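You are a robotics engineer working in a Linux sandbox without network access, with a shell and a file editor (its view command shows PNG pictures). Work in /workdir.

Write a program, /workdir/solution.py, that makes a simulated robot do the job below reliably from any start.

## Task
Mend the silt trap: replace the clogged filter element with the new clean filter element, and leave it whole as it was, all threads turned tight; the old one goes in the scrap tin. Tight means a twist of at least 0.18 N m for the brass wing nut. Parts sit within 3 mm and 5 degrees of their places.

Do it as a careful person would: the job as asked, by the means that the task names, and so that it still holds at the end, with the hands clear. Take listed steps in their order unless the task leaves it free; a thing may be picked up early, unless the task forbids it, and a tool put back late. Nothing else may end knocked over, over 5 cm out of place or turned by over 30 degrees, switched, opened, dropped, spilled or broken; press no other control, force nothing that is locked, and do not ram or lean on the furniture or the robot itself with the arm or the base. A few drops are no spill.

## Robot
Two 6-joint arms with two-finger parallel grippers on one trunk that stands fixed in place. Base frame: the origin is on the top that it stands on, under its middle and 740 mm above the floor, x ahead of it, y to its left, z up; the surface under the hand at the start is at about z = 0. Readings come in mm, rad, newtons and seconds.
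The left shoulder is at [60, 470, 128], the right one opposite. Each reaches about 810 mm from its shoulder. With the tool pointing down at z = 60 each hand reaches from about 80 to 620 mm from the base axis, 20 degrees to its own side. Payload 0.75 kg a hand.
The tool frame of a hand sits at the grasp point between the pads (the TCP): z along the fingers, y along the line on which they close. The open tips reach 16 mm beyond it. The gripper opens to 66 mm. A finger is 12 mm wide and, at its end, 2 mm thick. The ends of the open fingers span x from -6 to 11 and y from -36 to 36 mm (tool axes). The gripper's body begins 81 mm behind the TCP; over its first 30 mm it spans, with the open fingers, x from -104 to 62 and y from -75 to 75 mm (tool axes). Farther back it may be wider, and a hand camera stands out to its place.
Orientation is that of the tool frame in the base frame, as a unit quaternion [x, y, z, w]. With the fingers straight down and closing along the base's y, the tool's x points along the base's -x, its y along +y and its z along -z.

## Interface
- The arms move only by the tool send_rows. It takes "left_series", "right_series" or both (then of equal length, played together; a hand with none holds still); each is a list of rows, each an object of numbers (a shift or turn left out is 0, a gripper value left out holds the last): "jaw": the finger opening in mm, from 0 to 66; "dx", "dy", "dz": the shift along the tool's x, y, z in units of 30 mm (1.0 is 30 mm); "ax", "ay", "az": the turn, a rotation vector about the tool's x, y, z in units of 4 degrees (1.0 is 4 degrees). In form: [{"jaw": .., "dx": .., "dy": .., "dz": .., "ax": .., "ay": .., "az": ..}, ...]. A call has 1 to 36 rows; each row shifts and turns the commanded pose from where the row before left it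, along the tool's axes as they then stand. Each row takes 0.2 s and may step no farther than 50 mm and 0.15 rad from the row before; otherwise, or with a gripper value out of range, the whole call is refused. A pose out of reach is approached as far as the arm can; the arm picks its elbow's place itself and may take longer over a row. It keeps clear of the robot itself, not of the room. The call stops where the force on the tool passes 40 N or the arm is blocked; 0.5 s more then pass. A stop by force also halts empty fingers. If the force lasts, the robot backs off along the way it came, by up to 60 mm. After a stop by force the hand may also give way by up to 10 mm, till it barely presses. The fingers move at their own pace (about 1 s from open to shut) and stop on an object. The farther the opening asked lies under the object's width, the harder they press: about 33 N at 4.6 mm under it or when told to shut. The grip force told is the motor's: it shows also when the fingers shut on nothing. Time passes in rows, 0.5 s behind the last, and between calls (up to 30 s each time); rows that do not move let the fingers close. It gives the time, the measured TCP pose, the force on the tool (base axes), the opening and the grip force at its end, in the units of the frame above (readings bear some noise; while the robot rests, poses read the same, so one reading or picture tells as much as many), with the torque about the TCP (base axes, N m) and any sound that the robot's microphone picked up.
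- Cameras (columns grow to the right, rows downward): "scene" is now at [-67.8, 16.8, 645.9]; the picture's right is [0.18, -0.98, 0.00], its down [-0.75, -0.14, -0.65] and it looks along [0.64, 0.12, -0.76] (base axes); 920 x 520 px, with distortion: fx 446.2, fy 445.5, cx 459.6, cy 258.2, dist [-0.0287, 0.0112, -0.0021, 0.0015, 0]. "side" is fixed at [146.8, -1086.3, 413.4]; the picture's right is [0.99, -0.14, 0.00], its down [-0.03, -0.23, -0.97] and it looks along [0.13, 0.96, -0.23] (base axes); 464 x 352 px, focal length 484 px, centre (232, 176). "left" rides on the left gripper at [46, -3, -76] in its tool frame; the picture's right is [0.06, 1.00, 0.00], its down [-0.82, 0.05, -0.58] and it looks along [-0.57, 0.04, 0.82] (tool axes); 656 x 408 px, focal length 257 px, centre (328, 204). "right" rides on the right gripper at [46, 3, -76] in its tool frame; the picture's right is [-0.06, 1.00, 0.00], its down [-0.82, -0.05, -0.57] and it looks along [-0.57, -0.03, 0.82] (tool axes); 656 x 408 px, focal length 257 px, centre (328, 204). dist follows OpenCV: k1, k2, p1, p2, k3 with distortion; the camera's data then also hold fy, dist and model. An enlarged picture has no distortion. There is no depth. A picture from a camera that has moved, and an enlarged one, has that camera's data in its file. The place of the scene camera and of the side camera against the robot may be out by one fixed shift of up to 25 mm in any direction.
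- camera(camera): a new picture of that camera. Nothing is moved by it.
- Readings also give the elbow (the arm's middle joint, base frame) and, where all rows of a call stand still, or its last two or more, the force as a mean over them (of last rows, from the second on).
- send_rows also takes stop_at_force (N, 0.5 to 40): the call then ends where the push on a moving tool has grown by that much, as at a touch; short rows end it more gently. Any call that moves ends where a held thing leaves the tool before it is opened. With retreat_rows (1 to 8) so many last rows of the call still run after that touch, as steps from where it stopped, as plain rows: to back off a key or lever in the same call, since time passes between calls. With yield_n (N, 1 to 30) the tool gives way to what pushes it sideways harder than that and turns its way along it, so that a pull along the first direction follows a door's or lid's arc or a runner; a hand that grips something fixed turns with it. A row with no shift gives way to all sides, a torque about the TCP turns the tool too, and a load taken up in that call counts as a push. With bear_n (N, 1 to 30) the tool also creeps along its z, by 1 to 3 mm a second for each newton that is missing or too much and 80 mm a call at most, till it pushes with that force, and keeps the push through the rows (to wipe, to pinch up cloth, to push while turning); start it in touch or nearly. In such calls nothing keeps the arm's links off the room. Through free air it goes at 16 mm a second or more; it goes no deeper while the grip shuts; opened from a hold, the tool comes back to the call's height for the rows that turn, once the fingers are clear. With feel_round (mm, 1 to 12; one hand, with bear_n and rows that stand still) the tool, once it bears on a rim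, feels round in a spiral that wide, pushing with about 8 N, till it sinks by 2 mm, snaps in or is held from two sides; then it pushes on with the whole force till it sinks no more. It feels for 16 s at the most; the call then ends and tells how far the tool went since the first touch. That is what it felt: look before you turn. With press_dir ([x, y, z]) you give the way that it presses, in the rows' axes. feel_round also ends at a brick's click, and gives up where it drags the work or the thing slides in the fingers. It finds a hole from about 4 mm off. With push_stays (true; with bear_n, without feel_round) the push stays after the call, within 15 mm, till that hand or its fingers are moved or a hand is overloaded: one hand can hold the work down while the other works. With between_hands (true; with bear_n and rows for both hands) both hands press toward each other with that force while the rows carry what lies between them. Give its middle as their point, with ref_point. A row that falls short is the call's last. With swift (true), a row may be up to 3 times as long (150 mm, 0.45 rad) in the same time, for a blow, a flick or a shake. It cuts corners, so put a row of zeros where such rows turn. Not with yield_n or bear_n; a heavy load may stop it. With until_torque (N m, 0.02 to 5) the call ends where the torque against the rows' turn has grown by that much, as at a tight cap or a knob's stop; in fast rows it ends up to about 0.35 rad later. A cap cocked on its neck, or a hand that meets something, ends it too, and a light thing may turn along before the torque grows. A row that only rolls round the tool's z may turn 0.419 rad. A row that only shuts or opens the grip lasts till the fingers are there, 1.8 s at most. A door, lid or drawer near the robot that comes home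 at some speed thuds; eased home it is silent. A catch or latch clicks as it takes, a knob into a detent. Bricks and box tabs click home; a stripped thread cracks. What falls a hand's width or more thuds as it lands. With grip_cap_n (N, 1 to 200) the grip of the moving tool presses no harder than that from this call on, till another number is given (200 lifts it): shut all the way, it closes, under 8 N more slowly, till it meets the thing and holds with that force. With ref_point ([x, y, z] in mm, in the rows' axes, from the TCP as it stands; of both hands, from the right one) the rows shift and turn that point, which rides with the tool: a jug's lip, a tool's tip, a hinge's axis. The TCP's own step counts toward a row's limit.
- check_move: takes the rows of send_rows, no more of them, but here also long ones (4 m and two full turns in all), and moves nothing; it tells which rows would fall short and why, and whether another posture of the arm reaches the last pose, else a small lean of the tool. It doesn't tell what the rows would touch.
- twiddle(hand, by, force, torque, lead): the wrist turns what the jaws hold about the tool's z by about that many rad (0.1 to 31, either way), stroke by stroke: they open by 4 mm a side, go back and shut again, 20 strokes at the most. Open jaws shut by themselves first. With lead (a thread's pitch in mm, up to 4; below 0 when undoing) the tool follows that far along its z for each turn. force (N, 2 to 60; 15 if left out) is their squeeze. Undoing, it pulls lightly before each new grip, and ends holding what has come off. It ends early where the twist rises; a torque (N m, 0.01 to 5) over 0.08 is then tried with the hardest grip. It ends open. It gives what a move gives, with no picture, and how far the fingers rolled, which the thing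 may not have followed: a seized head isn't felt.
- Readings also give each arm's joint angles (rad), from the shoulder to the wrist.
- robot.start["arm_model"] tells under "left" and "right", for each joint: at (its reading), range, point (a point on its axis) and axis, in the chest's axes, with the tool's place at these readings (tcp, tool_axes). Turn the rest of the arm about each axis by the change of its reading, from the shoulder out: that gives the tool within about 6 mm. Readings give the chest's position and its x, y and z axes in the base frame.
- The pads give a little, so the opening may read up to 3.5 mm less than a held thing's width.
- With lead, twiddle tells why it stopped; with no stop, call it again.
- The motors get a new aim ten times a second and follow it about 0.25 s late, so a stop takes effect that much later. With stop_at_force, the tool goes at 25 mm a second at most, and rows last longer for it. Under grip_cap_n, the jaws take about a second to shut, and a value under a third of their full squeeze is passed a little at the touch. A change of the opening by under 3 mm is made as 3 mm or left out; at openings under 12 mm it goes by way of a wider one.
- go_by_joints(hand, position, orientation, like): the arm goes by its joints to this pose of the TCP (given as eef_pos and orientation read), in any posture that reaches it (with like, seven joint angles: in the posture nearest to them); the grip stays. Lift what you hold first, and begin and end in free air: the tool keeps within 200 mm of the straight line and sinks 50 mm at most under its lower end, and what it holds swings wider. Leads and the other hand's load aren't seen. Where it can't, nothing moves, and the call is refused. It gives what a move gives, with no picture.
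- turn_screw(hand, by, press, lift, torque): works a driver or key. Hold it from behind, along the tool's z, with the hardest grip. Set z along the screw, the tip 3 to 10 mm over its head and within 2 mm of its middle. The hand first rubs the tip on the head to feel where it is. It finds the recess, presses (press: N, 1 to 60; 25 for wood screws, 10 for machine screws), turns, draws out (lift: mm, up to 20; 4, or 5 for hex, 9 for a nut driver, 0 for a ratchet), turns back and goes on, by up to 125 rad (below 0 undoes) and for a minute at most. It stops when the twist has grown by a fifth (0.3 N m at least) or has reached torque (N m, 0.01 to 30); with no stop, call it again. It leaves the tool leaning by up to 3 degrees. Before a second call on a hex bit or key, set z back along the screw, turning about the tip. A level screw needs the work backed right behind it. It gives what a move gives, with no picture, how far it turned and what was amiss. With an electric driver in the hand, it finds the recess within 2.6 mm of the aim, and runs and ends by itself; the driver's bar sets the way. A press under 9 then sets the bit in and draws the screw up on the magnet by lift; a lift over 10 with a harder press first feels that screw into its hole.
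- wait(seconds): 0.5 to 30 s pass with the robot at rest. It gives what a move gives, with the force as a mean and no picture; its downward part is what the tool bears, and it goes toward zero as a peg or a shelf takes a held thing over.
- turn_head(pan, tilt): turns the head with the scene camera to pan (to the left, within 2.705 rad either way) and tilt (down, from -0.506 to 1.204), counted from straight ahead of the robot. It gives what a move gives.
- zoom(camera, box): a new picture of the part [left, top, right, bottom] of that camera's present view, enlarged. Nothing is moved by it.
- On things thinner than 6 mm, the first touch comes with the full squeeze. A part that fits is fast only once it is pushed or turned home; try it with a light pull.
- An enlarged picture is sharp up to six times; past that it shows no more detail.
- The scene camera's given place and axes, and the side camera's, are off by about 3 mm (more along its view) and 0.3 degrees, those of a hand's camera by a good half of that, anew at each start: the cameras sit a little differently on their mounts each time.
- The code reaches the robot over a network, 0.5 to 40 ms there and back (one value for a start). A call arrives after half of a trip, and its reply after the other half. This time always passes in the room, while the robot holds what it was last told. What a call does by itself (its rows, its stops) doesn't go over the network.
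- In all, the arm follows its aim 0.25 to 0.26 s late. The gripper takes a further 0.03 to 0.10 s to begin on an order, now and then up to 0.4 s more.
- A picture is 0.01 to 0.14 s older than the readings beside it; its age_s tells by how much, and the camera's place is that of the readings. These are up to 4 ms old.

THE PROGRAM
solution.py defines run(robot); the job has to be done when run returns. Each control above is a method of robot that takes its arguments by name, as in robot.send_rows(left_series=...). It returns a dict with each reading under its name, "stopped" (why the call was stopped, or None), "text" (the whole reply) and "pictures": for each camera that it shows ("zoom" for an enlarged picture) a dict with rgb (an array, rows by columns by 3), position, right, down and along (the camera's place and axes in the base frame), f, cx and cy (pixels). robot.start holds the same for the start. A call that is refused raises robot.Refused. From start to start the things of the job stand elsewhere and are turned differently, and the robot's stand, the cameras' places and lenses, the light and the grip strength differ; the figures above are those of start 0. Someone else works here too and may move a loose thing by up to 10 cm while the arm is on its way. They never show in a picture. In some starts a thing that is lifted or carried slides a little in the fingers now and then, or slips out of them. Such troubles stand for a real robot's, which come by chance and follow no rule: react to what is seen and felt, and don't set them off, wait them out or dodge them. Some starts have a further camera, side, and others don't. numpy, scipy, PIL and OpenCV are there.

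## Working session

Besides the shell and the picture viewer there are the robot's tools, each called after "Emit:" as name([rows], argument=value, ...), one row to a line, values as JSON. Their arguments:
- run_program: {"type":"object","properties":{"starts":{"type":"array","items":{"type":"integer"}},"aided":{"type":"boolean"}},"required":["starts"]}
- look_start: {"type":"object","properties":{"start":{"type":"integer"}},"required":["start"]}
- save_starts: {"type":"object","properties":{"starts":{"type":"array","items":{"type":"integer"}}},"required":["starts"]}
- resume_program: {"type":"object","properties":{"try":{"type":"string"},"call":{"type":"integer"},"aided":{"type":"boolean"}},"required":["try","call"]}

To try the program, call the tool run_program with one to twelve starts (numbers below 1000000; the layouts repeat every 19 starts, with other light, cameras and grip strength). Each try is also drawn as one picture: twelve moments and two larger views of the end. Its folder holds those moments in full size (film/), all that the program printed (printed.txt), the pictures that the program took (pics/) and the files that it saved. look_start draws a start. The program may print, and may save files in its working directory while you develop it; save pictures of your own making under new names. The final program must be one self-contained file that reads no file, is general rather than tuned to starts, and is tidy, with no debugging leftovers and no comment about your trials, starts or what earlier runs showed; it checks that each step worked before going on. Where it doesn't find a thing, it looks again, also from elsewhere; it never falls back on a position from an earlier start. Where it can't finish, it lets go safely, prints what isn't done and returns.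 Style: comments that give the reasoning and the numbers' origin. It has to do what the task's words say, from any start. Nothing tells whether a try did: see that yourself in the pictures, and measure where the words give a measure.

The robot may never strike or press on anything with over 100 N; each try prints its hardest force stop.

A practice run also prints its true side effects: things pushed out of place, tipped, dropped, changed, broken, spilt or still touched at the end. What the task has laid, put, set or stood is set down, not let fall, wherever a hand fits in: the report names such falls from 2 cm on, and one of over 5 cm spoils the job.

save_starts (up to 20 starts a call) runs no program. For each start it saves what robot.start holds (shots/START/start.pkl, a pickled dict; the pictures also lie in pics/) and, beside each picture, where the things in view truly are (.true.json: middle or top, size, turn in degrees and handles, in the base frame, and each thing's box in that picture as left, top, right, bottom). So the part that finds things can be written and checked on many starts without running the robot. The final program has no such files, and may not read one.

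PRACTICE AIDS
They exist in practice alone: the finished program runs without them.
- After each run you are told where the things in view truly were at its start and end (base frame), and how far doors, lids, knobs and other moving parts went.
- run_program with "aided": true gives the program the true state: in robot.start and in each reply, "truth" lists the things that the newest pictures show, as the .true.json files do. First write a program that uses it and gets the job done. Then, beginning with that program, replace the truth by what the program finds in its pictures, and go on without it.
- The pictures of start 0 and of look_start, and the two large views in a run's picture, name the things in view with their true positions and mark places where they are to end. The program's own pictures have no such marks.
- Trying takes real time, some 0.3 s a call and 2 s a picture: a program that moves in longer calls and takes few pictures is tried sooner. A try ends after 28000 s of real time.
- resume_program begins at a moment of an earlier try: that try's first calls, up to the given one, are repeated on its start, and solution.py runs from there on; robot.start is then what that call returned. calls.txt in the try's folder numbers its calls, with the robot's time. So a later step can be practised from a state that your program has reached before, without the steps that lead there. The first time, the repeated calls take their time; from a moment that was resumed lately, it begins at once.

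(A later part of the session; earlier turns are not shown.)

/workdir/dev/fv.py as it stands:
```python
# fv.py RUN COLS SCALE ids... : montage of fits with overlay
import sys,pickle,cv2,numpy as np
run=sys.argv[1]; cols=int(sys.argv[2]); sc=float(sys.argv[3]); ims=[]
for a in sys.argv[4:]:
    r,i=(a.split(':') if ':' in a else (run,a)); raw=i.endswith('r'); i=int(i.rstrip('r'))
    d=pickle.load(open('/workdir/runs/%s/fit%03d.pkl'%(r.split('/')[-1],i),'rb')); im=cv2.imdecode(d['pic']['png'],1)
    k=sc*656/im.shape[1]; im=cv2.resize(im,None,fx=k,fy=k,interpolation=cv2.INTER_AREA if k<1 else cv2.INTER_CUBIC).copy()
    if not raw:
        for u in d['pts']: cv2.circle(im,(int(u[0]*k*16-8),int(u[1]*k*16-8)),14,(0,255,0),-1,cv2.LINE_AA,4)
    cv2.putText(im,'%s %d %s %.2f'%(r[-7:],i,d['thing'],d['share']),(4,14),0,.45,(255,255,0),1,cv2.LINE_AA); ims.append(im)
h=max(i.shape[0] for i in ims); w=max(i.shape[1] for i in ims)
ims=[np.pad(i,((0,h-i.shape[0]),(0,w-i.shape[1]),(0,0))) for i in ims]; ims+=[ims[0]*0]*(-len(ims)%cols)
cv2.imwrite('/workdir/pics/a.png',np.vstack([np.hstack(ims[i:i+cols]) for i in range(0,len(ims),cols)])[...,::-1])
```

Emit:
run_program(starts=[100,101,102,103,104,105,106,107,108,109], aided=true)

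```text
start 100: the program ran to its end; ended at 1072 s after 613 calls; force stops 0; side effects: none; picture: runs/026_start100/film.png
truly, at the start (base frame, mm): clean filter element middle [148.0, 264.0, 21.0], turned 92.0 degrees; silt trap bowl middle [285.0, -70.0, 90.0], turned -90.0 degrees; brass wing nut middle [285.0, -70.0, 141.0], turned -90.0 degrees; scrap tin top [320.0, -260.0, 13.0], turned -90.0 degrees; scrap tin middle [320.0, -260.0, 24.0], turned -90.0 degrees; silt trap head middle [285.0, -70.0, 80.0], turned -90.0 degrees; silt trap board middle [340.0, -50.0, 5.0], turned -90.0 degrees
truly, at the end (base frame, mm): clean filter element middle [285.0, -70.0, 78.0], turned 104.0 degrees; silt trap bowl middle [285.0, -70.0, 90.0], turned -90.0 degrees; brass wing nut middle [285.0, -70.0, 141.0], turned -179.0 degrees; clogged filter element middle [326.0, -261.0, 42.0], turned -90.0 degrees; scrap tin top [320.0, -260.0, 13.0], turned -90.0 degrees; scrap tin middle [320.0, -260.0, 24.0], turned -90.0 degrees; jar of marmalade middle [610.0, -550.0, 170.0], turned 170.0 degrees; silt trap head middle [285.0, -70.0, 80.0], turned -90.0 degrees; jar of rosella jam middle [710.0, -550.0, 170.0], turned 170.0 degrees
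[t=712] Looking again: the wing nut is not where it was.
[t=1072] The trap is mended.
[t=1072] END t=1072 calls 613 fits 107

start 101: the program ran to its end; ended at 11 s after 6 calls; force stops 0; side effects: none; picture: runs/026_start101/film.png
truly, at the start (base frame, mm): clean filter element middle [193.0, 202.0, 38.0], turned -170.0 degrees; silt trap bowl middle [285.0, -70.0, 90.0], turned -90.0 degrees; brass wing nut middle [285.0, -70.0, 141.0], turned -90.0 degrees; scrap tin top [320.0, -260.0, 13.0], turned -90.0 degrees; silt trap head middle [285.0, -70.0, 80.0], turned -90.0 degrees; silt trap board middle [340.0, -50.0, 5.0], turned -90.0 degrees; scrap tin middle [320.0, -260.0, 24.0], turned -90.0 degrees; silt trap leaflet middle [677.0, -11.0, 133.0], turned -98.0 degrees
truly, at the end (base frame, mm): clean filter element middle [193.0, 202.0, 38.0], turned -170.0 degrees; silt trap bowl middle [285.0, -70.0, 90.0], turned -90.0 degrees; brass wing nut middle [285.0, -70.0, 141.0], turned -90.0 degrees; scrap tin top [320.0, -260.0, 13.0], turned -90.0 degrees; scrap tin middle [320.0, -260.0, 24.0], turned -90.0 degrees; silt trap head middle [285.0, -70.0, 80.0], turned -90.0 degrees; silt trap board middle [340.0, -50.0, 5.0], turned -90.0 degrees
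[t=11] Giving up: the right arm has no clear way. Not done: all of the job.
[t=11] END t=11 calls 6 fits 0

start 102: the program ran to its end; ended at 995 s after 577 calls; force stops 0; side effects: none; picture: runs/026_start102/film.png
truly, at the start (base frame, mm): clean filter element middle [361.0, 347.0, 38.0], turned 97.0 degrees; silt trap bowl middle [285.0, 30.0, 90.0], turned -90.0 degrees; brass wing nut middle [285.0, 30.0, 141.0], turned -90.0 degrees; scrap tin top [320.0, -160.0, 13.0], turned -90.0 degrees; scrap tin middle [320.0, -160.0, 24.0], turned -90.0 degrees; silt trap head middle [285.0, 30.0, 80.0], turned -90.0 degrees; silt trap board middle [340.0, 50.0, 5.0], turned -90.0 degrees; silt trap leaflet middle [682.0, 37.0, 133.0], turned -86.0 degrees
truly, at the end (base frame, mm): clean filter element middle [285.0, 30.0, 78.0], turned 98.0 degrees; silt trap bowl middle [285.0, 30.0, 90.0], turned -90.0 degrees; brass wing nut middle [285.0, 30.0, 141.0], turned 59.0 degrees; clogged filter element middle [321.0, -161.0, 42.0], turned -90.0 degrees; scrap tin top [320.0, -160.0, 13.0], turned -90.0 degrees; jar of marmalade middle [610.0, -450.0, 170.0], turned 170.0 degrees; scrap tin middle [320.0, -160.0, 24.0], turned -90.0 degrees; uncapped honey frame middle [600.0, -695.0, 220.0], turned 0.0 degrees; jar of rosella jam middle [710.0, -450.0, 170.0], turned 170.0 degrees
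[t=995] The trap is mended.
[t=995] END t=995 calls 577 fits 101

start 103: the program ran to its end; ended at 1061 s after 610 calls; force stops 0; side effects: none; picture: runs/026_start103/film.png
truly, at the start (base frame, mm): clean filter element middle [214.0, 237.0, 38.0], turned 82.0 degrees; silt trap bowl middle [285.0, -20.0, 90.0], turned -90.0 degrees; brass wing nut middle [285.0, -20.0, 141.0], turned -90.0 degrees; scrap tin top [320.0, -210.0, 13.0], turned -90.0 degrees; scrap tin middle [320.0, -210.0, 24.0], turned -90.0 degrees; silt trap head middle [285.0, -20.0, 80.0], turned -90.0 degrees; silt trap board middle [340.0, 0.0, 5.0], turned -90.0 degrees; silt trap leaflet middle [681.0, 12.0, 133.0], turned -95.0 degrees
truly, at the end (base frame, mm): clean filter element middle [285.0, -19.0, 78.0], turned -159.0 degrees; silt trap bowl middle [285.0, -19.0, 90.0], turned -90.0 degrees; brass wing nut middle [285.0, -20.0, 141.0], turned 58.0 degrees; clogged filter element middle [323.0, -210.0, 42.0], turned -90.0 degrees; scrap tin top [320.0, -210.0, 13.0], turned -90.0 degrees; scrap tin middle [320.0, -210.0, 24.0], turned -90.0 degrees; jar of marmalade middle [610.0, -500.0, 170.0], turned 170.0 degrees; jar of rosella jam middle [710.0, -500.0, 170.0], turned 170.0 degrees; uncapped honey frame middle [600.0, -745.0, 220.0], turned 0.0 degrees
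[t=594] Looking again: the pressure disc is not where it was.
[t=1061] The trap is mended.
[t=1061] END t=1061 calls 610 fits 110

start 104: the program ran to its end; ended at 1012 s after 605 calls; force stops 0; side effects: none; picture: runs/026_start104/film.png
truly, at the start (base frame, mm): clean filter element middle [257.0, 251.0, 38.0], turned -166.0 degrees; silt trap bowl middle [285.0, -70.0, 90.0], turned -90.0 degrees; brass wing nut middle [285.0, -70.0, 141.0], turned -90.0 degrees; scrap tin top [320.0, -260.0, 13.0], turned -90.0 degrees; silt trap head middle [285.0, -70.0, 80.0], turned -90.0 degrees; silt trap board middle [340.0, -50.0, 5.0], turned -90.0 degrees; scrap tin middle [320.0, -260.0, 24.0], turned -90.0 degrees; silt trap leaflet middle [675.0, -12.0, 133.0], turned -93.0 degrees
truly, at the end (base frame, mm): clean filter element middle [285.0, -69.0, 78.0], turned -42.0 degrees; silt trap bowl middle [286.0, -69.0, 90.0], turned -90.0 degrees; brass wing nut middle [285.0, -70.0, 141.0], turned 5.0 degrees; clogged filter element middle [321.0, -257.0, 42.0], turned -90.0 degrees; scrap tin top [320.0, -260.0, 13.0], turned -90.0 degrees; scrap tin middle [320.0, -260.0, 24.0], turned -90.0 degrees; jar of marmalade middle [610.0, -550.0, 170.0], turned 170.0 degrees; jar of rosella jam middle [710.0, -550.0, 170.0], turned 170.0 degrees; silt trap head middle [285.0, -70.0, 80.0], turned -90.0 degrees
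[t=97] Looking again: the clean element is not where it was.
[t=1012] The trap is mended.
[t=1012] END t=1012 calls 605 fits 105

start 105: the program ran to its end; ended at 1031 s after 597 calls; force stops 0; side effects: none; picture: runs/026_start105/film.png
truly, at the start (base frame, mm): clean filter element middle [210.0, 213.0, 38.0], turned 77.0 degrees; silt trap bowl middle [285.0, 30.0, 90.0], turned -90.0 degrees; brass wing nut middle [285.0, 30.0, 141.0], turned -90.0 degrees; scrap tin top [320.0, -160.0, 13.0], turned -90.0 degrees; silt trap head middle [285.0, 30.0, 80.0], turned -90.0 degrees; scrap tin middle [320.0, -160.0, 24.0], turned -90.0 degrees; silt trap board middle [340.0, 50.0, 5.0], turned -90.0 degrees; silt trap leaflet middle [679.0, 59.0, 133.0], turned -83.0 degrees
truly, at the end (base frame, mm): clean filter element middle [285.0, 30.0, 78.0], turned 77.0 degrees; silt trap bowl middle [285.0, 30.0, 90.0], turned -90.0 degrees; brass wing nut middle [285.0, 30.0, 141.0], turned 8.0 degrees; clogged filter element middle [324.0, -159.0, 42.0], turned -90.0 degrees; scrap tin top [320.0, -160.0, 13.0], turned -90.0 degrees; jar of marmalade middle [610.0, -450.0, 170.0], turned 170.0 degrees; scrap tin middle [320.0, -160.0, 24.0], turned -90.0 degrees; uncapped honey frame middle [600.0, -695.0, 220.0], turned 0.0 degrees; jar of rosella jam middle [710.0, -450.0, 170.0], turned 170.0 degrees
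[t=1031] The trap is mended.
[t=1031] END t=1031 calls 597 fits 102

start 106: the program ran to its end; ended at 1080 s after 629 calls; force stops 0; side effects: none; picture: runs/026_start106/film.png
truly, at the start (base frame, mm): clean filter element middle [146.0, 159.0, 22.0], turned -85.0 degrees; silt trap bowl middle [285.0, 30.0, 90.0], turned -90.0 degrees; brass wing nut middle [285.0, 30.0, 141.0], turned -90.0 degrees; scrap tin top [320.0, -160.0, 13.0], turned -90.0 degrees; scrap tin middle [320.0, -160.0, 24.0], turned -90.0 degrees; silt trap head middle [285.0, 30.0, 80.0], turned -90.0 degrees; silt trap board middle [340.0, 50.0, 5.0], turned -90.0 degrees; silt trap leaflet middle [695.0, 75.0, 133.0], turned -88.0 degrees
truly, at the end (base frame, mm): clean filter element middle [286.0, 30.0, 78.0], turned -136.0 degrees; silt trap bowl middle [286.0, 29.0, 90.0], turned -90.0 degrees; brass wing nut middle [285.0, 30.0, 141.0], turned 2.0 degrees; clogged filter element middle [324.0, -160.0, 42.0], turned -91.0 degrees; scrap tin top [320.0, -160.0, 13.0], turned -90.0 degrees; jar of marmalade middle [610.0, -450.0, 170.0], turned 170.0 degrees; scrap tin middle [320.0, -160.0, 24.0], turned -90.0 degrees; uncapped honey frame middle [600.0, -695.0, 220.0], turned 0.0 degrees; jar of rosella jam middle [710.0, -450.0, 170.0], turned 170.0 degrees
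[t=526] Looking again: the clogged element is not where it was.
[t=1080] The trap is mended.
[t=1080] END t=1080 calls 629 fits 112

start 107: the program ran to its end; ended at 1163 s after 736 calls; force stops 0; side effects: none; picture: runs/026_start107/film.png
truly, at the start (base frame, mm): clean filter element middle [288.0, 256.0, 38.0], turned -30.0 degrees; silt trap bowl middle [285.0, 30.0, 90.0], turned -90.0 degrees; brass wing nut middle [285.0, 30.0, 141.0], turned -90.0 degrees; scrap tin top [320.0, -160.0, 13.0], turned -90.0 degrees; scrap tin middle [320.0, -160.0, 24.0], turned -90.0 degrees; silt trap head middle [285.0, 30.0, 80.0], turned -90.0 degrees; silt trap board middle [340.0, 50.0, 5.0], turned -90.0 degrees; silt trap leaflet middle [677.0, 39.0, 133.0], turned -85.0 degrees; jar of marmalade middle [610.0, -450.0, 170.0], turned 170.0 degrees
truly, at the end (base frame, mm): clean filter element middle [242.0, 179.0, 38.0], turned -15.0 degrees; pressure disc middle [342.0, 171.0, 16.0], turned 120.0 degrees; silt trap bowl middle [121.0, 200.0, 41.0], turned 122.0 degrees; brass wing nut middle [140.0, 110.0, 10.0], turned 120.0 degrees; clogged filter element middle [325.0, -157.0, 42.0], turned 126.0 degrees; scrap tin top [320.0, -160.0, 13.0], turned -90.0 degrees; silt trap head middle [284.0, 20.0, 80.0], turned 123.0 degrees; silt trap board middle [340.0, 50.0, 5.0], turned -90.0 degrees; jar of marmalade middle [610.0, -450.0, 170.0], turned 170.0 degrees; scrap tin middle [320.0, -160.0, 24.0], turned -90.0 degrees; uncapped honey frame middle [600.0, -695.0, 220.0], turned 0.0 degrees; jar of rosella jam middle [710.0, -450.0, 170.0], turned 170.0 degrees
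[t=302] Looking again: the left arm stopped: stopped in row 5 (left hand): the held thing left the tool; the commanded pose is now the measured one.
[t=349] Looking again: the left arm stopped: stopped in row 6 (left hand): the held thing left the tool; the commanded pose is now the measured one.
[t=395] Looking again: the wing nut doesn't come up.
[t=809] Looking again: the trap is not to be seen.
[t=884] Looking again: the trap is not to be seen.
[t=931] Looking again: the clean element is not where it was.
[t=989] Looking again: the trap is not to be seen.
[t=1062] Looking again: the trap is not to be seen.
[t=1163] Giving up: the trap is not to be seen. Not done: fit the clean element; fit the pressure disc; fit the bowl; fit the wing nut; tighten the wing nut.
[t=1163] END t=1163 calls 736 fits 146

start 108: the program ran to its end; ended at 11 s after 6 calls; force stops 0; side effects: none; picture: runs/026_start108/film.png
truly, at the start (base frame, mm): clean filter element middle [196.0, 134.0, 38.0], turned -43.0 degrees; silt trap bowl middle [285.0, -70.0, 90.0], turned -90.0 degrees; brass wing nut middle [285.0, -70.0, 141.0], turned -90.0 degrees; scrap tin top [320.0, -260.0, 13.0], turned -90.0 degrees; silt trap head middle [285.0, -70.0, 80.0], turned -90.0 degrees; silt trap board middle [340.0, -50.0, 5.0], turned -90.0 degrees; scrap tin middle [320.0, -260.0, 24.0], turned -90.0 degrees; silt trap leaflet middle [674.0, -41.0, 133.0], turned -98.0 degrees; jar of marmalade middle [610.0, -550.0, 170.0], turned 170.0 degrees
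truly, at the end (base frame, mm): clean filter element middle [196.0, 134.0, 38.0], turned -43.0 degrees; silt trap bowl middle [285.0, -70.0, 90.0], turned -90.0 degrees; brass wing nut middle [285.0, -70.0, 141.0], turned -90.0 degrees; scrap tin top [320.0, -260.0, 13.0], turned -90.0 degrees; scrap tin middle [320.0, -260.0, 24.0], turned -90.0 degrees; silt trap head middle [285.0, -70.0, 80.0], turned -90.0 degrees; silt trap board middle [340.0, -50.0, 5.0], turned -90.0 degrees; jar of marmalade middle [610.0, -550.0, 170.0], turned 170.0 degrees
[t=11] Giving up: the right arm has no clear way. Not done: all of the job.
[t=11] END t=11 calls 6 fits 0

start 109: the program ran to its end; ended at 1003 s after 575 calls; force stops 0; side effects: none; picture: runs/026_start109/film.png
truly, at the start (base frame, mm): clean filter element middle [369.0, 184.0, 38.0], turned 3.0 degrees; silt trap bowl middle [285.0, -70.0, 90.0], turned -90.0 degrees; brass wing nut middle [285.0, -70.0, 141.0], turned -90.0 degrees; scrap tin top [320.0, -260.0, 13.0], turned -90.0 degrees; silt trap head middle [285.0, -70.0, 80.0], turned -90.0 degrees; silt trap board middle [340.0, -50.0, 5.0], turned -90.0 degrees; scrap tin middle [320.0, -260.0, 24.0], turned -90.0 degrees; silt trap leaflet middle [687.0, -22.0, 133.0], turned -94.0 degrees
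truly, at the end (base frame, mm): clean filter element middle [285.0, -69.0, 78.0], turned -26.0 degrees; silt trap bowl middle [285.0, -69.0, 90.0], turned -90.0 degrees; brass wing nut middle [285.0, -70.0, 141.0], turned 6.0 degrees; clogged filter element middle [320.0, -258.0, 42.0], turned -90.0 degrees; scrap tin top [320.0, -260.0, 13.0], turned -90.0 degrees; scrap tin middle [320.0, -260.0, 24.0], turned -90.0 degrees; jar of marmalade middle [610.0, -550.0, 170.0], turned 170.0 degrees; silt trap head middle [285.0, -70.0, 80.0], turned -90.0 degrees; jar of rosella jam middle [710.0, -550.0, 170.0], turned 170.0 degrees
[t=1003] The trap is mended.
[t=1003] END t=1003 calls 575 fits 99
```

```bash
cd /workdir && cat runs/026_start101/log.txt runs/026_start108/log.txt | cut -c1-200; cat runs/026_start101/calls.txt; grep -n "calibrate\|offsets" runs/026_start107/log.txt; awk '/undo_nut/{p=1} p' runs/026_start107/log.txt | head -90 | cut -c1-220
```

```text
[0 t=0] cross left [290. 446. 250.]/-0
      go l [290. 446. 274.] trims 0 miss [-1.7 -0.5 -1. ] [0.4 0.5 0.2] F [0.8, 0.5, 0.4] w 66.0
      go l [290. 446. 250.] trims 0 miss [ 0.2 -1.3  0.2] [0.1 0.3 0.1] F [1.7, 1.3, -0.5] w 66.0
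[2 t=7] cross right [ 290. -446.  250.]/-0
[2 t=7] free_hands
      go l [290. 445. 250.] trims 0 miss [-0. -0. -0.] [ 0. -0. -0.] F [2.3, 0.6, 1.0] w 66.0
      go r [ 274. -225.  334.] trims 0 miss [ 0.   0.  -0.2] [ 0. -0. -0.] F [1.1, 0.9, 3.5] w 66.0
Giving up: the right arm has no clear way. Not done: all of the job.
END t=11 calls 6 fits 0
[0 t=0] cross left [290. 446. 250.]/-0
      go l [290. 446. 274.] trims 0 miss [-0.4 -0.6 -0.9] [ 0.2  0.1 -0.1] F [2.6, -1.6, 1.8] w 66.0
      go l [290. 446. 250.] trims 0 miss [0.8 0.7 2.4] [-0.2 -0.  -0.1] F [2.2, -1.1, 3.4] w 66.0
[2 t=7] cross right [ 290. -447.  250.]/-0
[2 t=7] free_hands
      go l [291. 447. 252.] trims 0 miss [-0. -0. -0.] [ 0. -0. -0.] F [-0.6, -0.4, -1.0] w 66.0
      go r [ 309. -282.  340.] trims 0 miss [-0.1 -0.1  0.1] [ 0. -0. -0.] F [-1.9, -1.9, -5.7] w 66.0
Giving up: the right arm has no clear way. Not done: all of the job.
END t=11 calls 6 fits 0
1 5.8 s send_rows
2 7.3 s send_rows
3 8.0 s send_rows
4 9.2 s send_rows
5 9.9 s send_rows
6 11.0 s send_rows
8:[7 t=13] calibrate
42:   offsets [-0.95 -0.52  0.57  2.95 -2.86  3.12] mount [-1.42 -2.99 -1.39] trap [292.17  26.35   0.  ] -0.30903528180141837
43:   offsets [-1.26 -0.66  0.74  1.51 -0.61 -1.58] mount [-0.88 -0.62  0.88] trap [292.17  26.35   0.  ] -0.30903528180141837
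[37 t=88] undo_nut
[38 t=91] cross left [292.  26. 189.]/-0 2
      go l [292.  26. 251.] trims 0 miss [0.5 1.6 2.3] [-0.2 -0.1  0.2] F [-8.5, 13.8, -10.1] w 58.0
      go l [292.  26. 189.] trims 0 miss [ 1.5 -1.3 -2.4] [0.  0.1 0. ] F [3.1, -5.9, 1.3] w 58.0
  fit 017 [43 t=101] left wing nut f1013 0.85 mid [294.7  27.  140.1] up [0.006, 0.006, 1.0] yaw -0.4 moved [ 2.5  0.6 -0.9] 4.6s | err [ 9.7 -3.  -0.9] tyaw -90.0 ttilt 0
      go l [295.  27. 154.] trims 3 miss [ 0.3  1.1 -1.4] [-0.1  0.1  0.1] F [-2.2, 5.4, -4.3] w 58.0
  fit 018 [48 t=111] left wing nut f944 0.80 mid [294.6  27.4 139.7] up [0.011, 0.003, 1.0] yaw -0.5 moved [-0.1  0.4 -0.4] 0.4s | err [ 9.6 -2.6 -1.3] tyaw -90.0 ttilt 0
  fit 019 [55 t=120] left wing nut f741 0.87 mid [294.4  28.3 140.2] up [0.008, 0.007, 1.0] yaw -83.9 moved [-0.2  0.9  0.5] 1.0s | err [ 9.4 -1.7 -0.8] tyaw 6.0 ttilt 0
  fit 020 [62 t=132] left wing nut f733 0.84 mid [294.7  28.2 140.9] up [0.006, 0.007, 1.0] yaw -88.5 moved [ 0.3 -0.1  0.7] 1.0s | err [ 9.7 -1.8 -1.1] tyaw -178.0 ttilt 0
  fit 021 [69 t=144] left wing nut f741 0.88 mid [294.5  28.3 141.3] up [0.007, 0.006, 1.0] yaw -87.0 moved [-0.2  0.1  0.4] 0.9s | err [ 9.5 -1.7 -0.7] tyaw 3.0 ttilt 0
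  fit 022 [77 t=156] left wing nut f728 0.85 mid [294.6  28.3 141.9] up [0.008, 0.007, 1.0] yaw -87.9 moved [0.1 0.  0.5] 0.9s | err [ 9.6 -1.7 -1.1] tyaw -178.0 ttilt 0
  fit 023 [85 t=169] left wing nut f736 0.86 mid [294.6  28.2 142.3] up [0.008, 0.007, 1.0] yaw -88.3 moved [ 0.1 -0.1  0.5] 1.0s | err [ 9.6 -1.8 -0.7] tyaw 2.0 ttilt 0
  fit 024 [93 t=182] left wing nut f729 0.87 mid [294.7  28.1 142.8] up [0.007, 0.007, 1.0] yaw -86.7 moved [ 0.  -0.1  0.5] 0.9s | err [ 9.7 -1.9 -1.2] tyaw -177.0 ttilt 0
  fit 025 [99 t=192] left wing nut f724 0.89 mid [294.2  28.2 143.2] up [0.009, 0.007, 1.0] yaw -89.1 moved [-0.4  0.1  0.4] 0.9s | err [ 9.2 -1.8 -0.8] tyaw 1.0 ttilt 0
  fit 026 [107 t=205] left wing nut f718 0.89 mid [294.5  28.3 143.7] up [0.006, 0.007, 1.0] yaw -87.4 moved [0.2 0.1 0.5] 0.9s | err [ 9.5 -1.7 -1.3] tyaw -177.0 ttilt 0
  fit 027 [113 t=216] left wing nut f726 0.86 mid [294.4  28.3 144.5] up [0.007, 0.007, 1.0] yaw -89.4 moved [-0.1 -0.   0.8] 0.9s | err [ 9.4 -1.7 -0.5] tyaw 1.0 ttilt 0
  fit 028 [121 t=229] left wing nut f715 0.86 mid [294.5  28.5 145. ] up [0.008, 0.007, 1.0] yaw -88.7 moved [0.1 0.2 0.5] 1.0s | err [ 9.5 -1.5 -1. ] tyaw -179.0 ttilt 0
  fit 029 [127 t=239] left wing nut f715 0.90 mid [294.2  28.1 145.4] up [0.008, 0.007, 1.0] yaw -88.3 moved [-0.3 -0.3  0.4] 1.0s | err [ 9.2 -1.9 -0.6] tyaw 2.0 ttilt 0
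  fit 030 [133 t=250] left wing nut f709 0.89 mid [294.2  28.1 145.9] up [0.008, 0.007, 1.0] yaw -88.8 moved [0.  0.  0.5] 1.0s | err [ 9.2 -1.9 -1.1] tyaw -179.0 ttilt 0
  fit 031 [141 t=263] left wing nut f718 0.91 mid [294.3  27.9 146.1] up [0.008, 0.006, 1.0] yaw -86.1 moved [ 0.1 -0.3  0.2] 1.0s | err [ 9.3 -2.1 -0.9] tyaw 4.0 ttilt 0
  fit 032 [149 t=274] left wing nut f698 0.85 mid [293.   26.2 146.2] up [0.005, -0.007, 1.0] yaw -1.8 moved [-1.3 -1.7  0.1] 1.0s | err [ 8.  -3.8 -0.8] tyaw 88.0 ttilt 0
      go l [295.  27. 195.] trims 0 miss [-0.2  0.3 -1.3] [0.5 0.1 0.3] F [-4.3, 8.4, -6.1] w 58.0
[150 t=278] pick left wing nut [ 3.  0. 20.]/-0
[151 t=278] cross left [296.  26. 211.]/-2 1
      go l [295.  27. 211.] trims 0 miss [-0.1  0.4  0.5] [0.2 0.1 0.1] F [-6.5, 11.8, -8.1] w 66.0
      go l [296.  26. 211.] trims 0 miss [ 0.7 -0.3 -1. ] [0.2 0.1 0.2] F [-1.2, 0.9, -2.3] w 66.0
  fit 033 [155 t=284] left wing nut f663 0.83 mid [294.3  26.8 145.4] up [0.003, 0.001, 1.0] yaw -2.2 moved [ 1.3  0.6 -0.8] 2.7s | err [ 9.3 -3.2 -1.6] tyaw 88.0 ttilt 0
      go l [297.  27. 155.] trims 3 miss [ 0.1 -0.4 -0.1] [ 0.1 -0.1 -0. ] F [5.7, -10.8, 4.3] w 66.0
      go l [298.  27. 169.] trims 1 miss [-0.5  0.1 -1. ] [ 0.1  0.1 -0. ] F [5.0, -8.6, 1.3] w 42.7
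      go l [298.  27. 183.] trims 1 miss [0.  0.3 0.7] [ 0.  -0.1 -0.2] F [0.9, -2.7, 1.6] w 42.7
  fit 034 [164 t=300] left wing nut f709 0.91 mid [295.2  27.3 174.4] up [0.01, 0.003, 1.0] yaw -2.0 moved [2.1 0.1 0.9] 1.0s | err [10.2 -2.7 -1.6] tyaw 89.0 ttilt 0
[164 t=300] set_down left [150. 110.   0.]/30
[164 t=300] cross left [153. 111.  49.]/30 1
   [165 t=302] STOP/TEXT stopped in row 5 (left hand): the held thing left the tool; the commanded pose is now the measured one {'left': ([295.5, 36.0, 215.2], 19.6)}
Looking again: the left arm stopped: stopped in row 5 (left hand): the held thing left the tool; the commanded pose is now the measured one.
[165 t=302] free_hands
      go l [297.  29. 250.] trims 0 miss [ 0.1 -1.  -7.6] [ 0.7  0.4 -0.2] F [7.4, -14.1, 8.7] w 66.0
      go r [ 290. -447.  252.] trims 0 miss [0.1 0.5 0.2] [-0.1 -0.  -0. ] F [0.8, -1.1, -2.0] w 66.0
[169 t=308] look_round
[169 t=308] cross left [290. 446. 250.]/-0
      go l [297.  27. 253.] trims 0 miss [-0.4  0.6 -0.5] [ 0.3  0.3 -0.1] F [-8.1, 15.0, -9.0] w 66.0
      go l [290. 446. 265.] trims 0 miss [-0.6 -2.1 -0.6] [0.4 0.4 0.1] F [-1.9, 0.3, -4.2] w 66.0
      go l [290. 446. 250.] trims 0 miss [ 0.9 -1.4  0.1] [0.5 0.3 0.1] F [5.3, -1.5, 1.8] w 66.0
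  fit 035 [174 t=318] scene scrap tin f2536 0.72 mid [ 327.1 -163.3   24.2] up [0.011, -0.001, 1.0] yaw -0.2 moved [-1.6  0.1  0.1] 0.3s | err [ 7.1 -3.3  0.2] tyaw -90.0 ttilt 0
  fit 036 [176 t=319] scene wing nut f2575 0.00 mid [294.8  28.6 206.9] up [0.0, -0.0, 1.0] yaw -7.8 moved [ 0. -0.  0.] 0.2s | err [ 9.8 -1.4 59.9] tyaw 88.0 ttilt 0
[176 t=319] find wing nut
  fit 037 [179 t=320] scene wing nut f2580 0.91 mid [292.5  25.9 146.2] up [0.013, 0.004, 1.0] yaw -2.3 moved [ 0.4 -0.4  5.2] 0.9s | err [ 7.5 -4.1 -0.8] tyaw 88.0 ttilt 0
  fit 038 [181 t=322] scene bowl f2578 0.72 mid [292.9  26.3  90.6] up [-0.064, -0.012, 0.998] yaw -0.1 moved [ 0.7 -0.1  0.6] 0.2s | err [ 7.9 -3.7  0.6] tyaw -90.0 ttilt 0
  fit 039 [183 t=324] scene clean element f2559 0.69 mid [295.2 252.4  38.4] up [-0.015, -0.014, 1.0] yaw 0.1 moved [-0.2 -0.2  0.3] 0.1s | err [ 7.2 -3.6  0.4] tyaw -30.0 ttilt 0
[183 t=324] take_off wing nut
[183 t=324] pick left wing nut [ 3.  0. 20.]/-0
[184 t=325] cross left [295.  26. 211.]/-2 1
      go l [295.  26. 250.] trims 0 miss [ 2.5  0.8 -4.5] [ 0.4  0.4 -0.1] F [2.9, -5.5, 0.6] w 66.0
      go l [295.  26. 211.] trims 0 miss [ 1.  -0.1 -6. ] [ 0.4  0.5 -0. ] F [0.6, -1.5, -2.8] w 66.0
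  fit 040 [188 t=333] left wing nut f680 0.85 mid [294.9  26.6 145.6] up [0.004, -0.001, 1.0] yaw -2.4 moved [ 2.4  0.7 -0.5] 2.4s | err [ 9.9 -3.4 -1.4] tyaw 88.0 ttilt 0
      go l [298.  26. 155.] trims 3 miss [-0.   0.6  1.4] [-0.2  0.2  0.1] F [-6.1, 9.5, -5.5] w 66.0
      go l [299.  27. 170.] trims 1 miss [-0.6 -0.1 -7.2] [ 0.6  0.4 -0.2] F [1.8, -3.2, -8.1] w 42.5
   [196 t=349] STOP/TEXT stopped in row 6 (left hand): the held thing left the tool; the commanded pose is now the measured one {'left': ([297.2, 35.7, 186.2], 0.0)}
Looking again: the left arm stopped: stopped in row 6 (left hand): the held thing left the tool; the commanded pose is now the measured one.
[196 t=349] free_hands
      go l [299.  28. 227.] trims 0 miss [-0.5 -1.  -3.9] [ 0.2  0.2 -0.2] F [-5.1, 11.3, -7.1] w 66.0
      go r [ 290. -446.  253.] trims 0 miss [-0.   0.7  0.1] [-0. -0.  0.] F [-0.6, -0.8, -0.8] w 66.0
[200 t=355] look_round
[200 t=355] cross left [290. 446. 250.]/-0
      go l [299.  26. 250.] trims 0 miss [ 0.2 -0.  -4.4] [ 0.3  0.  -0.1] F [3.5, -5.4, 3.6] w 66.0
      go l [290. 446. 250.] trims 0 miss [ 0.7 -2.5 -2.7] [ 0.4  0.5 -0.2] F [2.3, -1.1, 1.1] w 66.0
  fit 041 [204 t=363] scene scrap tin f2536 0.71 mid [ 327.1 -163.3   24.1] up [0.011, -0.001, 1.0] yaw -0.2 moved [-1.5  0.1  0. ] 0.3s | err [ 7.1 -3.3  0.1] tyaw -90.0 ttilt 0
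  fit 042 [206 t=365] scene wing nut f2578 0.01 mid [293.7  27.7 175.9] up [0.001, 0.0, 1.0] yaw -8.3 moved [-1.  -0.3 -0.8] 0.2s | err [ 8.7 -2.3 28.9] tyaw 86.0 ttilt 0
[206 t=365] find wing nut
  fit 043 [209 t=366] scene wing nut f2580 0.88 mid [292.7  26.  145.8] up [0.016, 0.007, 1.0] yaw -4.8 moved [ 0.6 -0.4  4.8] 0.9s | err [ 7.7 -4.  -1.2] tyaw 86.0 ttilt 0
  fit 044 [211 t=368] scene bowl f2578 0.70 mid [292.2  26.2  90.3] up [-0.013, -0.006, 1.0] yaw -0.3 moved [ 0.  -0.2  0.3] 0.2s | err [ 7.2 -3.8  0.3] tyaw -90.0 ttilt 0
  fit 045 [213 t=369] scene clean element f2559 0.70 mid [295.1 252.4  38.5] up [-0.015, -0.014, 1.0] yaw 0.0 moved [-0.2 -0.2  0.4] 0.1s | err [ 7.1 -3.6  0.5] tyaw -30.0 ttilt 0
[213 t=369] take_off wing nut
[213 t=369] pick left wing nut [ 3.  0. 20.]/-0
[214 t=370] cross left [295.  26. 210.]/-5 1
      go l [295.  26. 247.] trims 0 miss [-0.9  0.9 -0.6] [-0.1  0.1 -0.2] F [-4.8, 8.9, -5.0] w 66.0
      go l [295.  26. 210.] trims 0 miss [-0.2  0.3 -5.7] [ 0.4  0.4 -0. ] F [-3.1, 7.9, -6.1] w 66.0
  fit 046 [218 t=379] left wing nut f680 0.85 mid [294.9  26.6 145.6] up [0.004, 0.002, 1.0] yaw -4.8 moved [ 2.2  0.7 -0.2] 2.4s | err [ 9.9 -3.4 -1.4] tyaw 86.0 ttilt 0
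      go l [298.  26. 155.] trims 3 miss [-0.5  0.2 -0.3] [ 0.3  0.2 -0. ] F [2.6, -6.0, 2.1] w 66.0
      go l [297.  27. 169.] trims 1 miss [ -0.1  -0.3 -10.3] [ 1.1  0.6 -0. ] F [-4.7, 10.7, -4.8] w 42.7
      go l [297.  27. 155.] trims 0 miss [-0.3  0.1  3.3] [-0.4 -0.2 -0. ] F [-3.6, 2.5, 2.4] w 42.7
Looking again: the wing nut doesn't come up.
[226 t=395] free_hands
      go l [298.  28. 198.] trims 0 miss [ 0.1  2.4 -9.2] [ 1.3  0.6 -0. ] F [-5.1, 9.4, -6.5] w 65.6
      go r [ 291. -445.  255.] trims 0 miss [-0.1  1.1  0. ] [ 0. -0.  0.] F [1.4, -0.6, 0.6] w 66.0
[230 t=400] look_round
[230 t=400] cross left [290. 446. 250.]/-0
      go l [298.  31. 250.] trims 0 miss [ 0.1  0.7 -7.3] [0.8 0.3 0.1] F [6.2, -10.3, 6.8] w 65.6
      go l [290. 446. 250.] trims 0 miss [1.  0.8 0.8] [ 1.4  0.5 -0. ] F [1.3, -1.0, -1.0] w 65.6
  fit 047 [234 t=409] scene scrap tin f2536 0.71 mid [ 327.  -163.2   24.3] up [0.012, -0.001, 1.0] yaw -0.2 moved [-1.6  0.2  0.2] 0.3s | err [ 7.  -3.2  0.3] tyaw -90.0 ttilt 0
```

View /workdir/runs/026_start107/film.png

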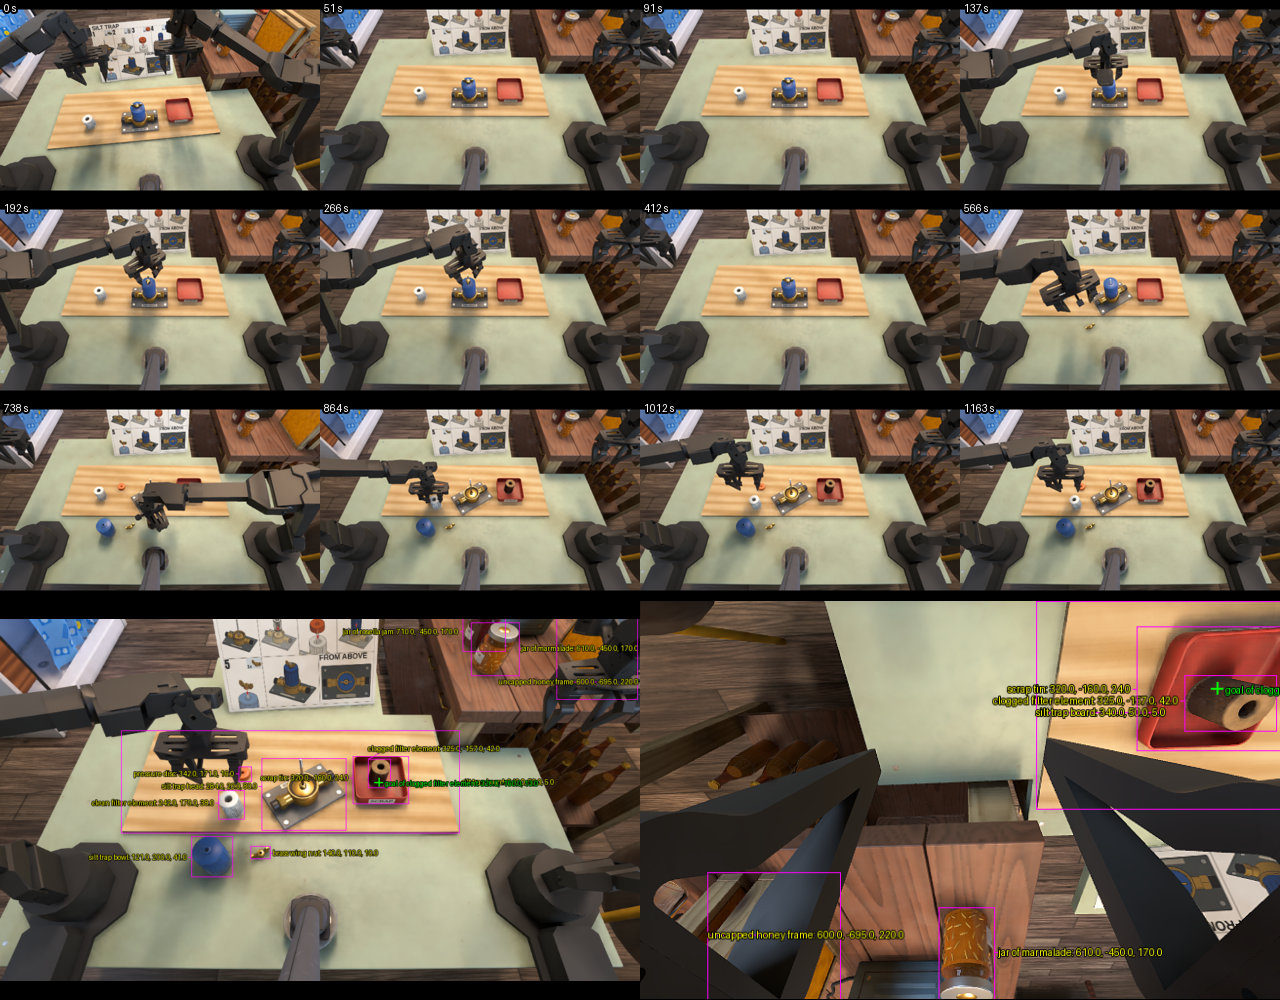

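```bash
cd /workdir && awk '/fit 047/{p=1} p' runs/026_start107/log.txt | head -48 | cut -c1-220; python3 dev/fv.py 026_start107 4 0.5 46 52 53 54 55 56 57 58
```

```text
  fit 047 [234 t=409] scene scrap tin f2536 0.71 mid [ 327.  -163.2   24.3] up [0.012, -0.001, 1.0] yaw -0.2 moved [-1.6  0.2  0.2] 0.3s | err [ 7.  -3.2  0.3] tyaw -90.0 ttilt 0
  fit 048 [236 t=410] scene wing nut f2578 0.88 mid [293.7  26.2 144.6] up [0.016, 0.004, 1.0] yaw -4.9 moved [-1.2 -0.5 -1. ] 0.2s | err [ 8.7 -3.8 -2.4] tyaw 85.0 ttilt 0
  fit 049 [238 t=412] scene bowl f2578 0.69 mid [292.9  26.4  90.6] up [-0.065, -0.013, 0.998] yaw -0.1 moved [0.7 0.1 0.6] 0.2s | err [ 7.9 -3.6  0.6] tyaw -90.0 ttilt 0
  fit 050 [240 t=413] scene clean element f2559 0.72 mid [295.2 252.4  38.4] up [-0.014, -0.014, 1.0] yaw 0.0 moved [-0.2 -0.1  0.3] 0.1s | err [ 7.2 -3.6  0.4] tyaw -30.0 ttilt 0
[240 t=413] take_off wing nut
[240 t=413] undo_nut
[241 t=414] cross left [295.  27. 189.]/-0 2
      go l [295.  27. 251.] trims 0 miss [ 0.5  3.1 -2.9] [ 0.7  0.4 -0. ] F [-7.6, 16.4, -9.4] w 57.6
      go l [295.  27. 189.] trims 0 miss [ 0.6  0.8 -8.9] [1.1 0.6 0.2] F [7.1, -13.1, 4.1] w 57.6
  fit 051 [246 t=425] left wing nut f955 0.90 mid [294.5  27.1 145.8] up [0.007, 0.005, 1.0] yaw -5.1 moved [-0.4  0.5  0.1] 4.6s | err [ 9.5 -2.9 -1.2] tyaw 85.0 ttilt 0
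      go l [295.  27. 154.] trims 3 miss [-0.1  0.5 -1.7] [0.1 0.5 0.1] F [-1.3, 1.1, -2.3] w 57.6
  fit 052 [251 t=435] left wing nut f901 0.86 mid [294.4  27.5 145.9] up [0.012, 0.005, 1.0] yaw -5.1 moved [-0.1  0.4  0.2] 0.5s | err [ 9.4 -2.5 -1.1] tyaw 85.0 ttilt 0
  fit 053 [259 t=445] left wing nut f739 0.89 mid [296.8  25.3 146. ] up [0.007, 0.008, 1.0] yaw -171.4 moved [ 2.3 -2.1  0.1] 0.9s | err [ 9.8 -1.7 -1. ] tyaw 99.0 ttilt 0
  fit 054 [267 t=456] left wing nut f757 0.91 mid [295.3  22.3 146.1] up [0.006, 0.01, 1.0] yaw -167.9 moved [-1.4 -3.   0.1] 0.9s | err [ 9.3 -1.7 -0.9] tyaw 103.0 ttilt 0
  fit 055 [275 t=467] left wing nut f746 0.88 mid [296.7  20.7 145.8] up [0.009, 0.008, 1.0] yaw 76.4 moved [ 1.4 -1.6 -0.3] 1.1s | err [ 9.7 -1.3 -1.2] tyaw 167.0 ttilt 0
  fit 056 [282 t=479] left wing nut f731 0.91 mid [293.6  18.7 146.2] up [0.006, 0.007, 1.0] yaw -89.1 moved [-3.1 -2.1  0.3] 0.9s | err [ 9.6 -1.3 -0.8] tyaw 1.0 ttilt 0
  fit 057 [290 t=493] left wing nut f714 0.89 mid [293.2  18.4 146.1] up [0.007, 0.007, 1.0] yaw -83.3 moved [-0.4 -0.3 -0. ] 1.0s | err [ 9.2 -1.6 -0.9] tyaw -173.0 ttilt 0
  fit 058 [298 t=505] left wing nut f708 0.91 mid [293.1  18.1 146.2] up [0.01, 0.007, 1.0] yaw -86.0 moved [-0.1 -0.3  0. ] 1.0s | err [ 9.1 -1.9 -0.8] tyaw 4.0 ttilt 0
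  fit 059 [304 t=515] left wing nut f700 0.86 mid [291.7  16.6 146.2] up [0.005, -0.007, 1.0] yaw -2.7 moved [-1.4 -1.5  0.1] 0.9s | err [ 8.7 -3.4 -0.8] tyaw 87.0 ttilt 0
      go l [293.  18. 195.] trims 0 miss [-1.1  0.5 -1.4] [ 0.3  0.1 -0.2] F [-4.5, 7.8, -5.2] w 58.1
[305 t=518] pick left wing nut [ 3.  0. 20.]/-0
[306 t=519] cross left [294.  16. 211.]/-3 1
      go l [293.  19. 211.] trims 0 miss [-1.4  1.3 -0.9] [ 0.2  0.1 -0.2] F [-3.8, 7.4, -5.4] w 66.0
      go l [294.  16. 211.] trims 0 miss [-1.1  0.2 -0.9] [ 0.3  0.1 -0.4] F [-1.4, 2.4, -2.9] w 66.0
  fit 060 [310 t=525] left wing nut f680 0.86 mid [293.3  16.9 145.6] up [0.002, 0.003, 1.0] yaw -3.1 moved [ 1.6  0.3 -0.7] 2.7s | err [10.3 -3.1 -1.4] tyaw 87.0 ttilt 0
      go l [296.  17. 155.] trims 3 miss [-0.5  0.6 -0.9] [ 0.5 -0.  -0. ] F [1.0, -1.8, -0.8] w 66.0
      go l [296.  17. 168.] trims 1 miss [0.2 0.  1.4] [-0.1 -0.  -0.1] F [-5.1, 8.9, -5.8] w 42.7
      go l [296.  17. 182.] trims 1 miss [-0.1  0.4  0.6] [0.  0.  0.2] F [-6.1, 12.5, -6.0] w 42.7
  fit 061 [319 t=541] left wing nut f708 0.89 mid [293.3  17.7 173.7] up [0.012, 0.002, 1.0] yaw -2.4 moved [1.7 0.  0.3] 1.1s | err [10.3 -3.3 -1.3] tyaw 89.0 ttilt 0
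[319 t=541] set_down left [150. 110.   0.]/30
[319 t=541] cross left [152. 111.  49.]/29 1
      go l [296.  18. 212.] trims 0 miss [ 0.2 -0.2 -1.7] [ 0.1 -0.1 -0.1] F [-1.0, 3.2, -1.9] w 42.7
      go l [152. 111. 212.] trims 0 miss [ 0.4 -2.9  0.7] [0.1 0.3 0. ] F [1.7, -3.7, 0.0] w 42.7
      go l [152. 111.  49.] trims 0 miss [-0.1 -2.4  3. ] [-0.3  0.1  0.3] F [0.1, 0.6, 0.0] w 42.7
  fit 062 [324 t=551] left wing nut f755 0.93 mid [150.4 106.7  43.1] up [0.002, 0.012, 1.0] yaw 30.4 moved [1.1 0.6 0.1] 1.1s | err [ 9.4 -0.3 -1.9] tyaw 121.0 ttilt 1
      go l [152. 111.  29.] trims 1 miss [ 0.5 -0.2  0.3] [0.2 0.3 0.2] F [-1.2, 5.2, -2.5] w 42.7
      go l [152. 111.  17.] trims 2 miss [-0.1 -0.3  0.3] [ 0.1  0.3 -0. ] F [-1.3, 4.9, -1.5] w 42.7
[328 t=558] let_go left
      go l [152. 109.  72.] trims 0 miss [-0.4 -0.7 -1.6] [ 0.1 -0.1 -0.2] F [1.1, -4.5, -1.4] w 65.6
  fit 063 [331 t=562] left wing nut f1208 0.91 mid [149.4 109.2   7.6] up [0.007, 0.005, 1.0] yaw 30.2 moved [-0.4 -0.5 -0.7] 0.9s | err [ 9.4 -0.8 -2.4] tyaw 120.0 ttilt 0
Done: take off the wing nut.
[331 t=562] take_off bowl
[331 t=562] pick left bowl [ 3.  0. 64.]/0
[332 t=564] cross left [295.  26. 168.]/-0 1
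      go l [151. 109. 213.] trims 0 miss [-0.6  0.9  0.3] [ 0.1  0.1 -0.3] F [0.0, 2.6, -4.6] w 65.6
      go l [295.  26. 213.] trims 0 miss [-1.4  0.7  1.3] [-0.1 -0.5  0.3] F [-6.4, 12.8, -7.4] w 65.6
      go l [295.  26. 168.] trims 0 miss [ 0.4  0.9 -1.9] [ 0.2 -0.1  0.1] F [2.2, -5.3, 0.7] w 65.6
  fit 064 [337 t=572] left bowl f421 0.76 mid [293.7  18.1  89.4] up [-0.0, 0.002, 1.0] yaw -0.3 moved [ 1.6 -8.2 -0.6] 0.9s | err [ 9.7 -2.9 -0.6] tyaw 122.0 ttilt 0
```

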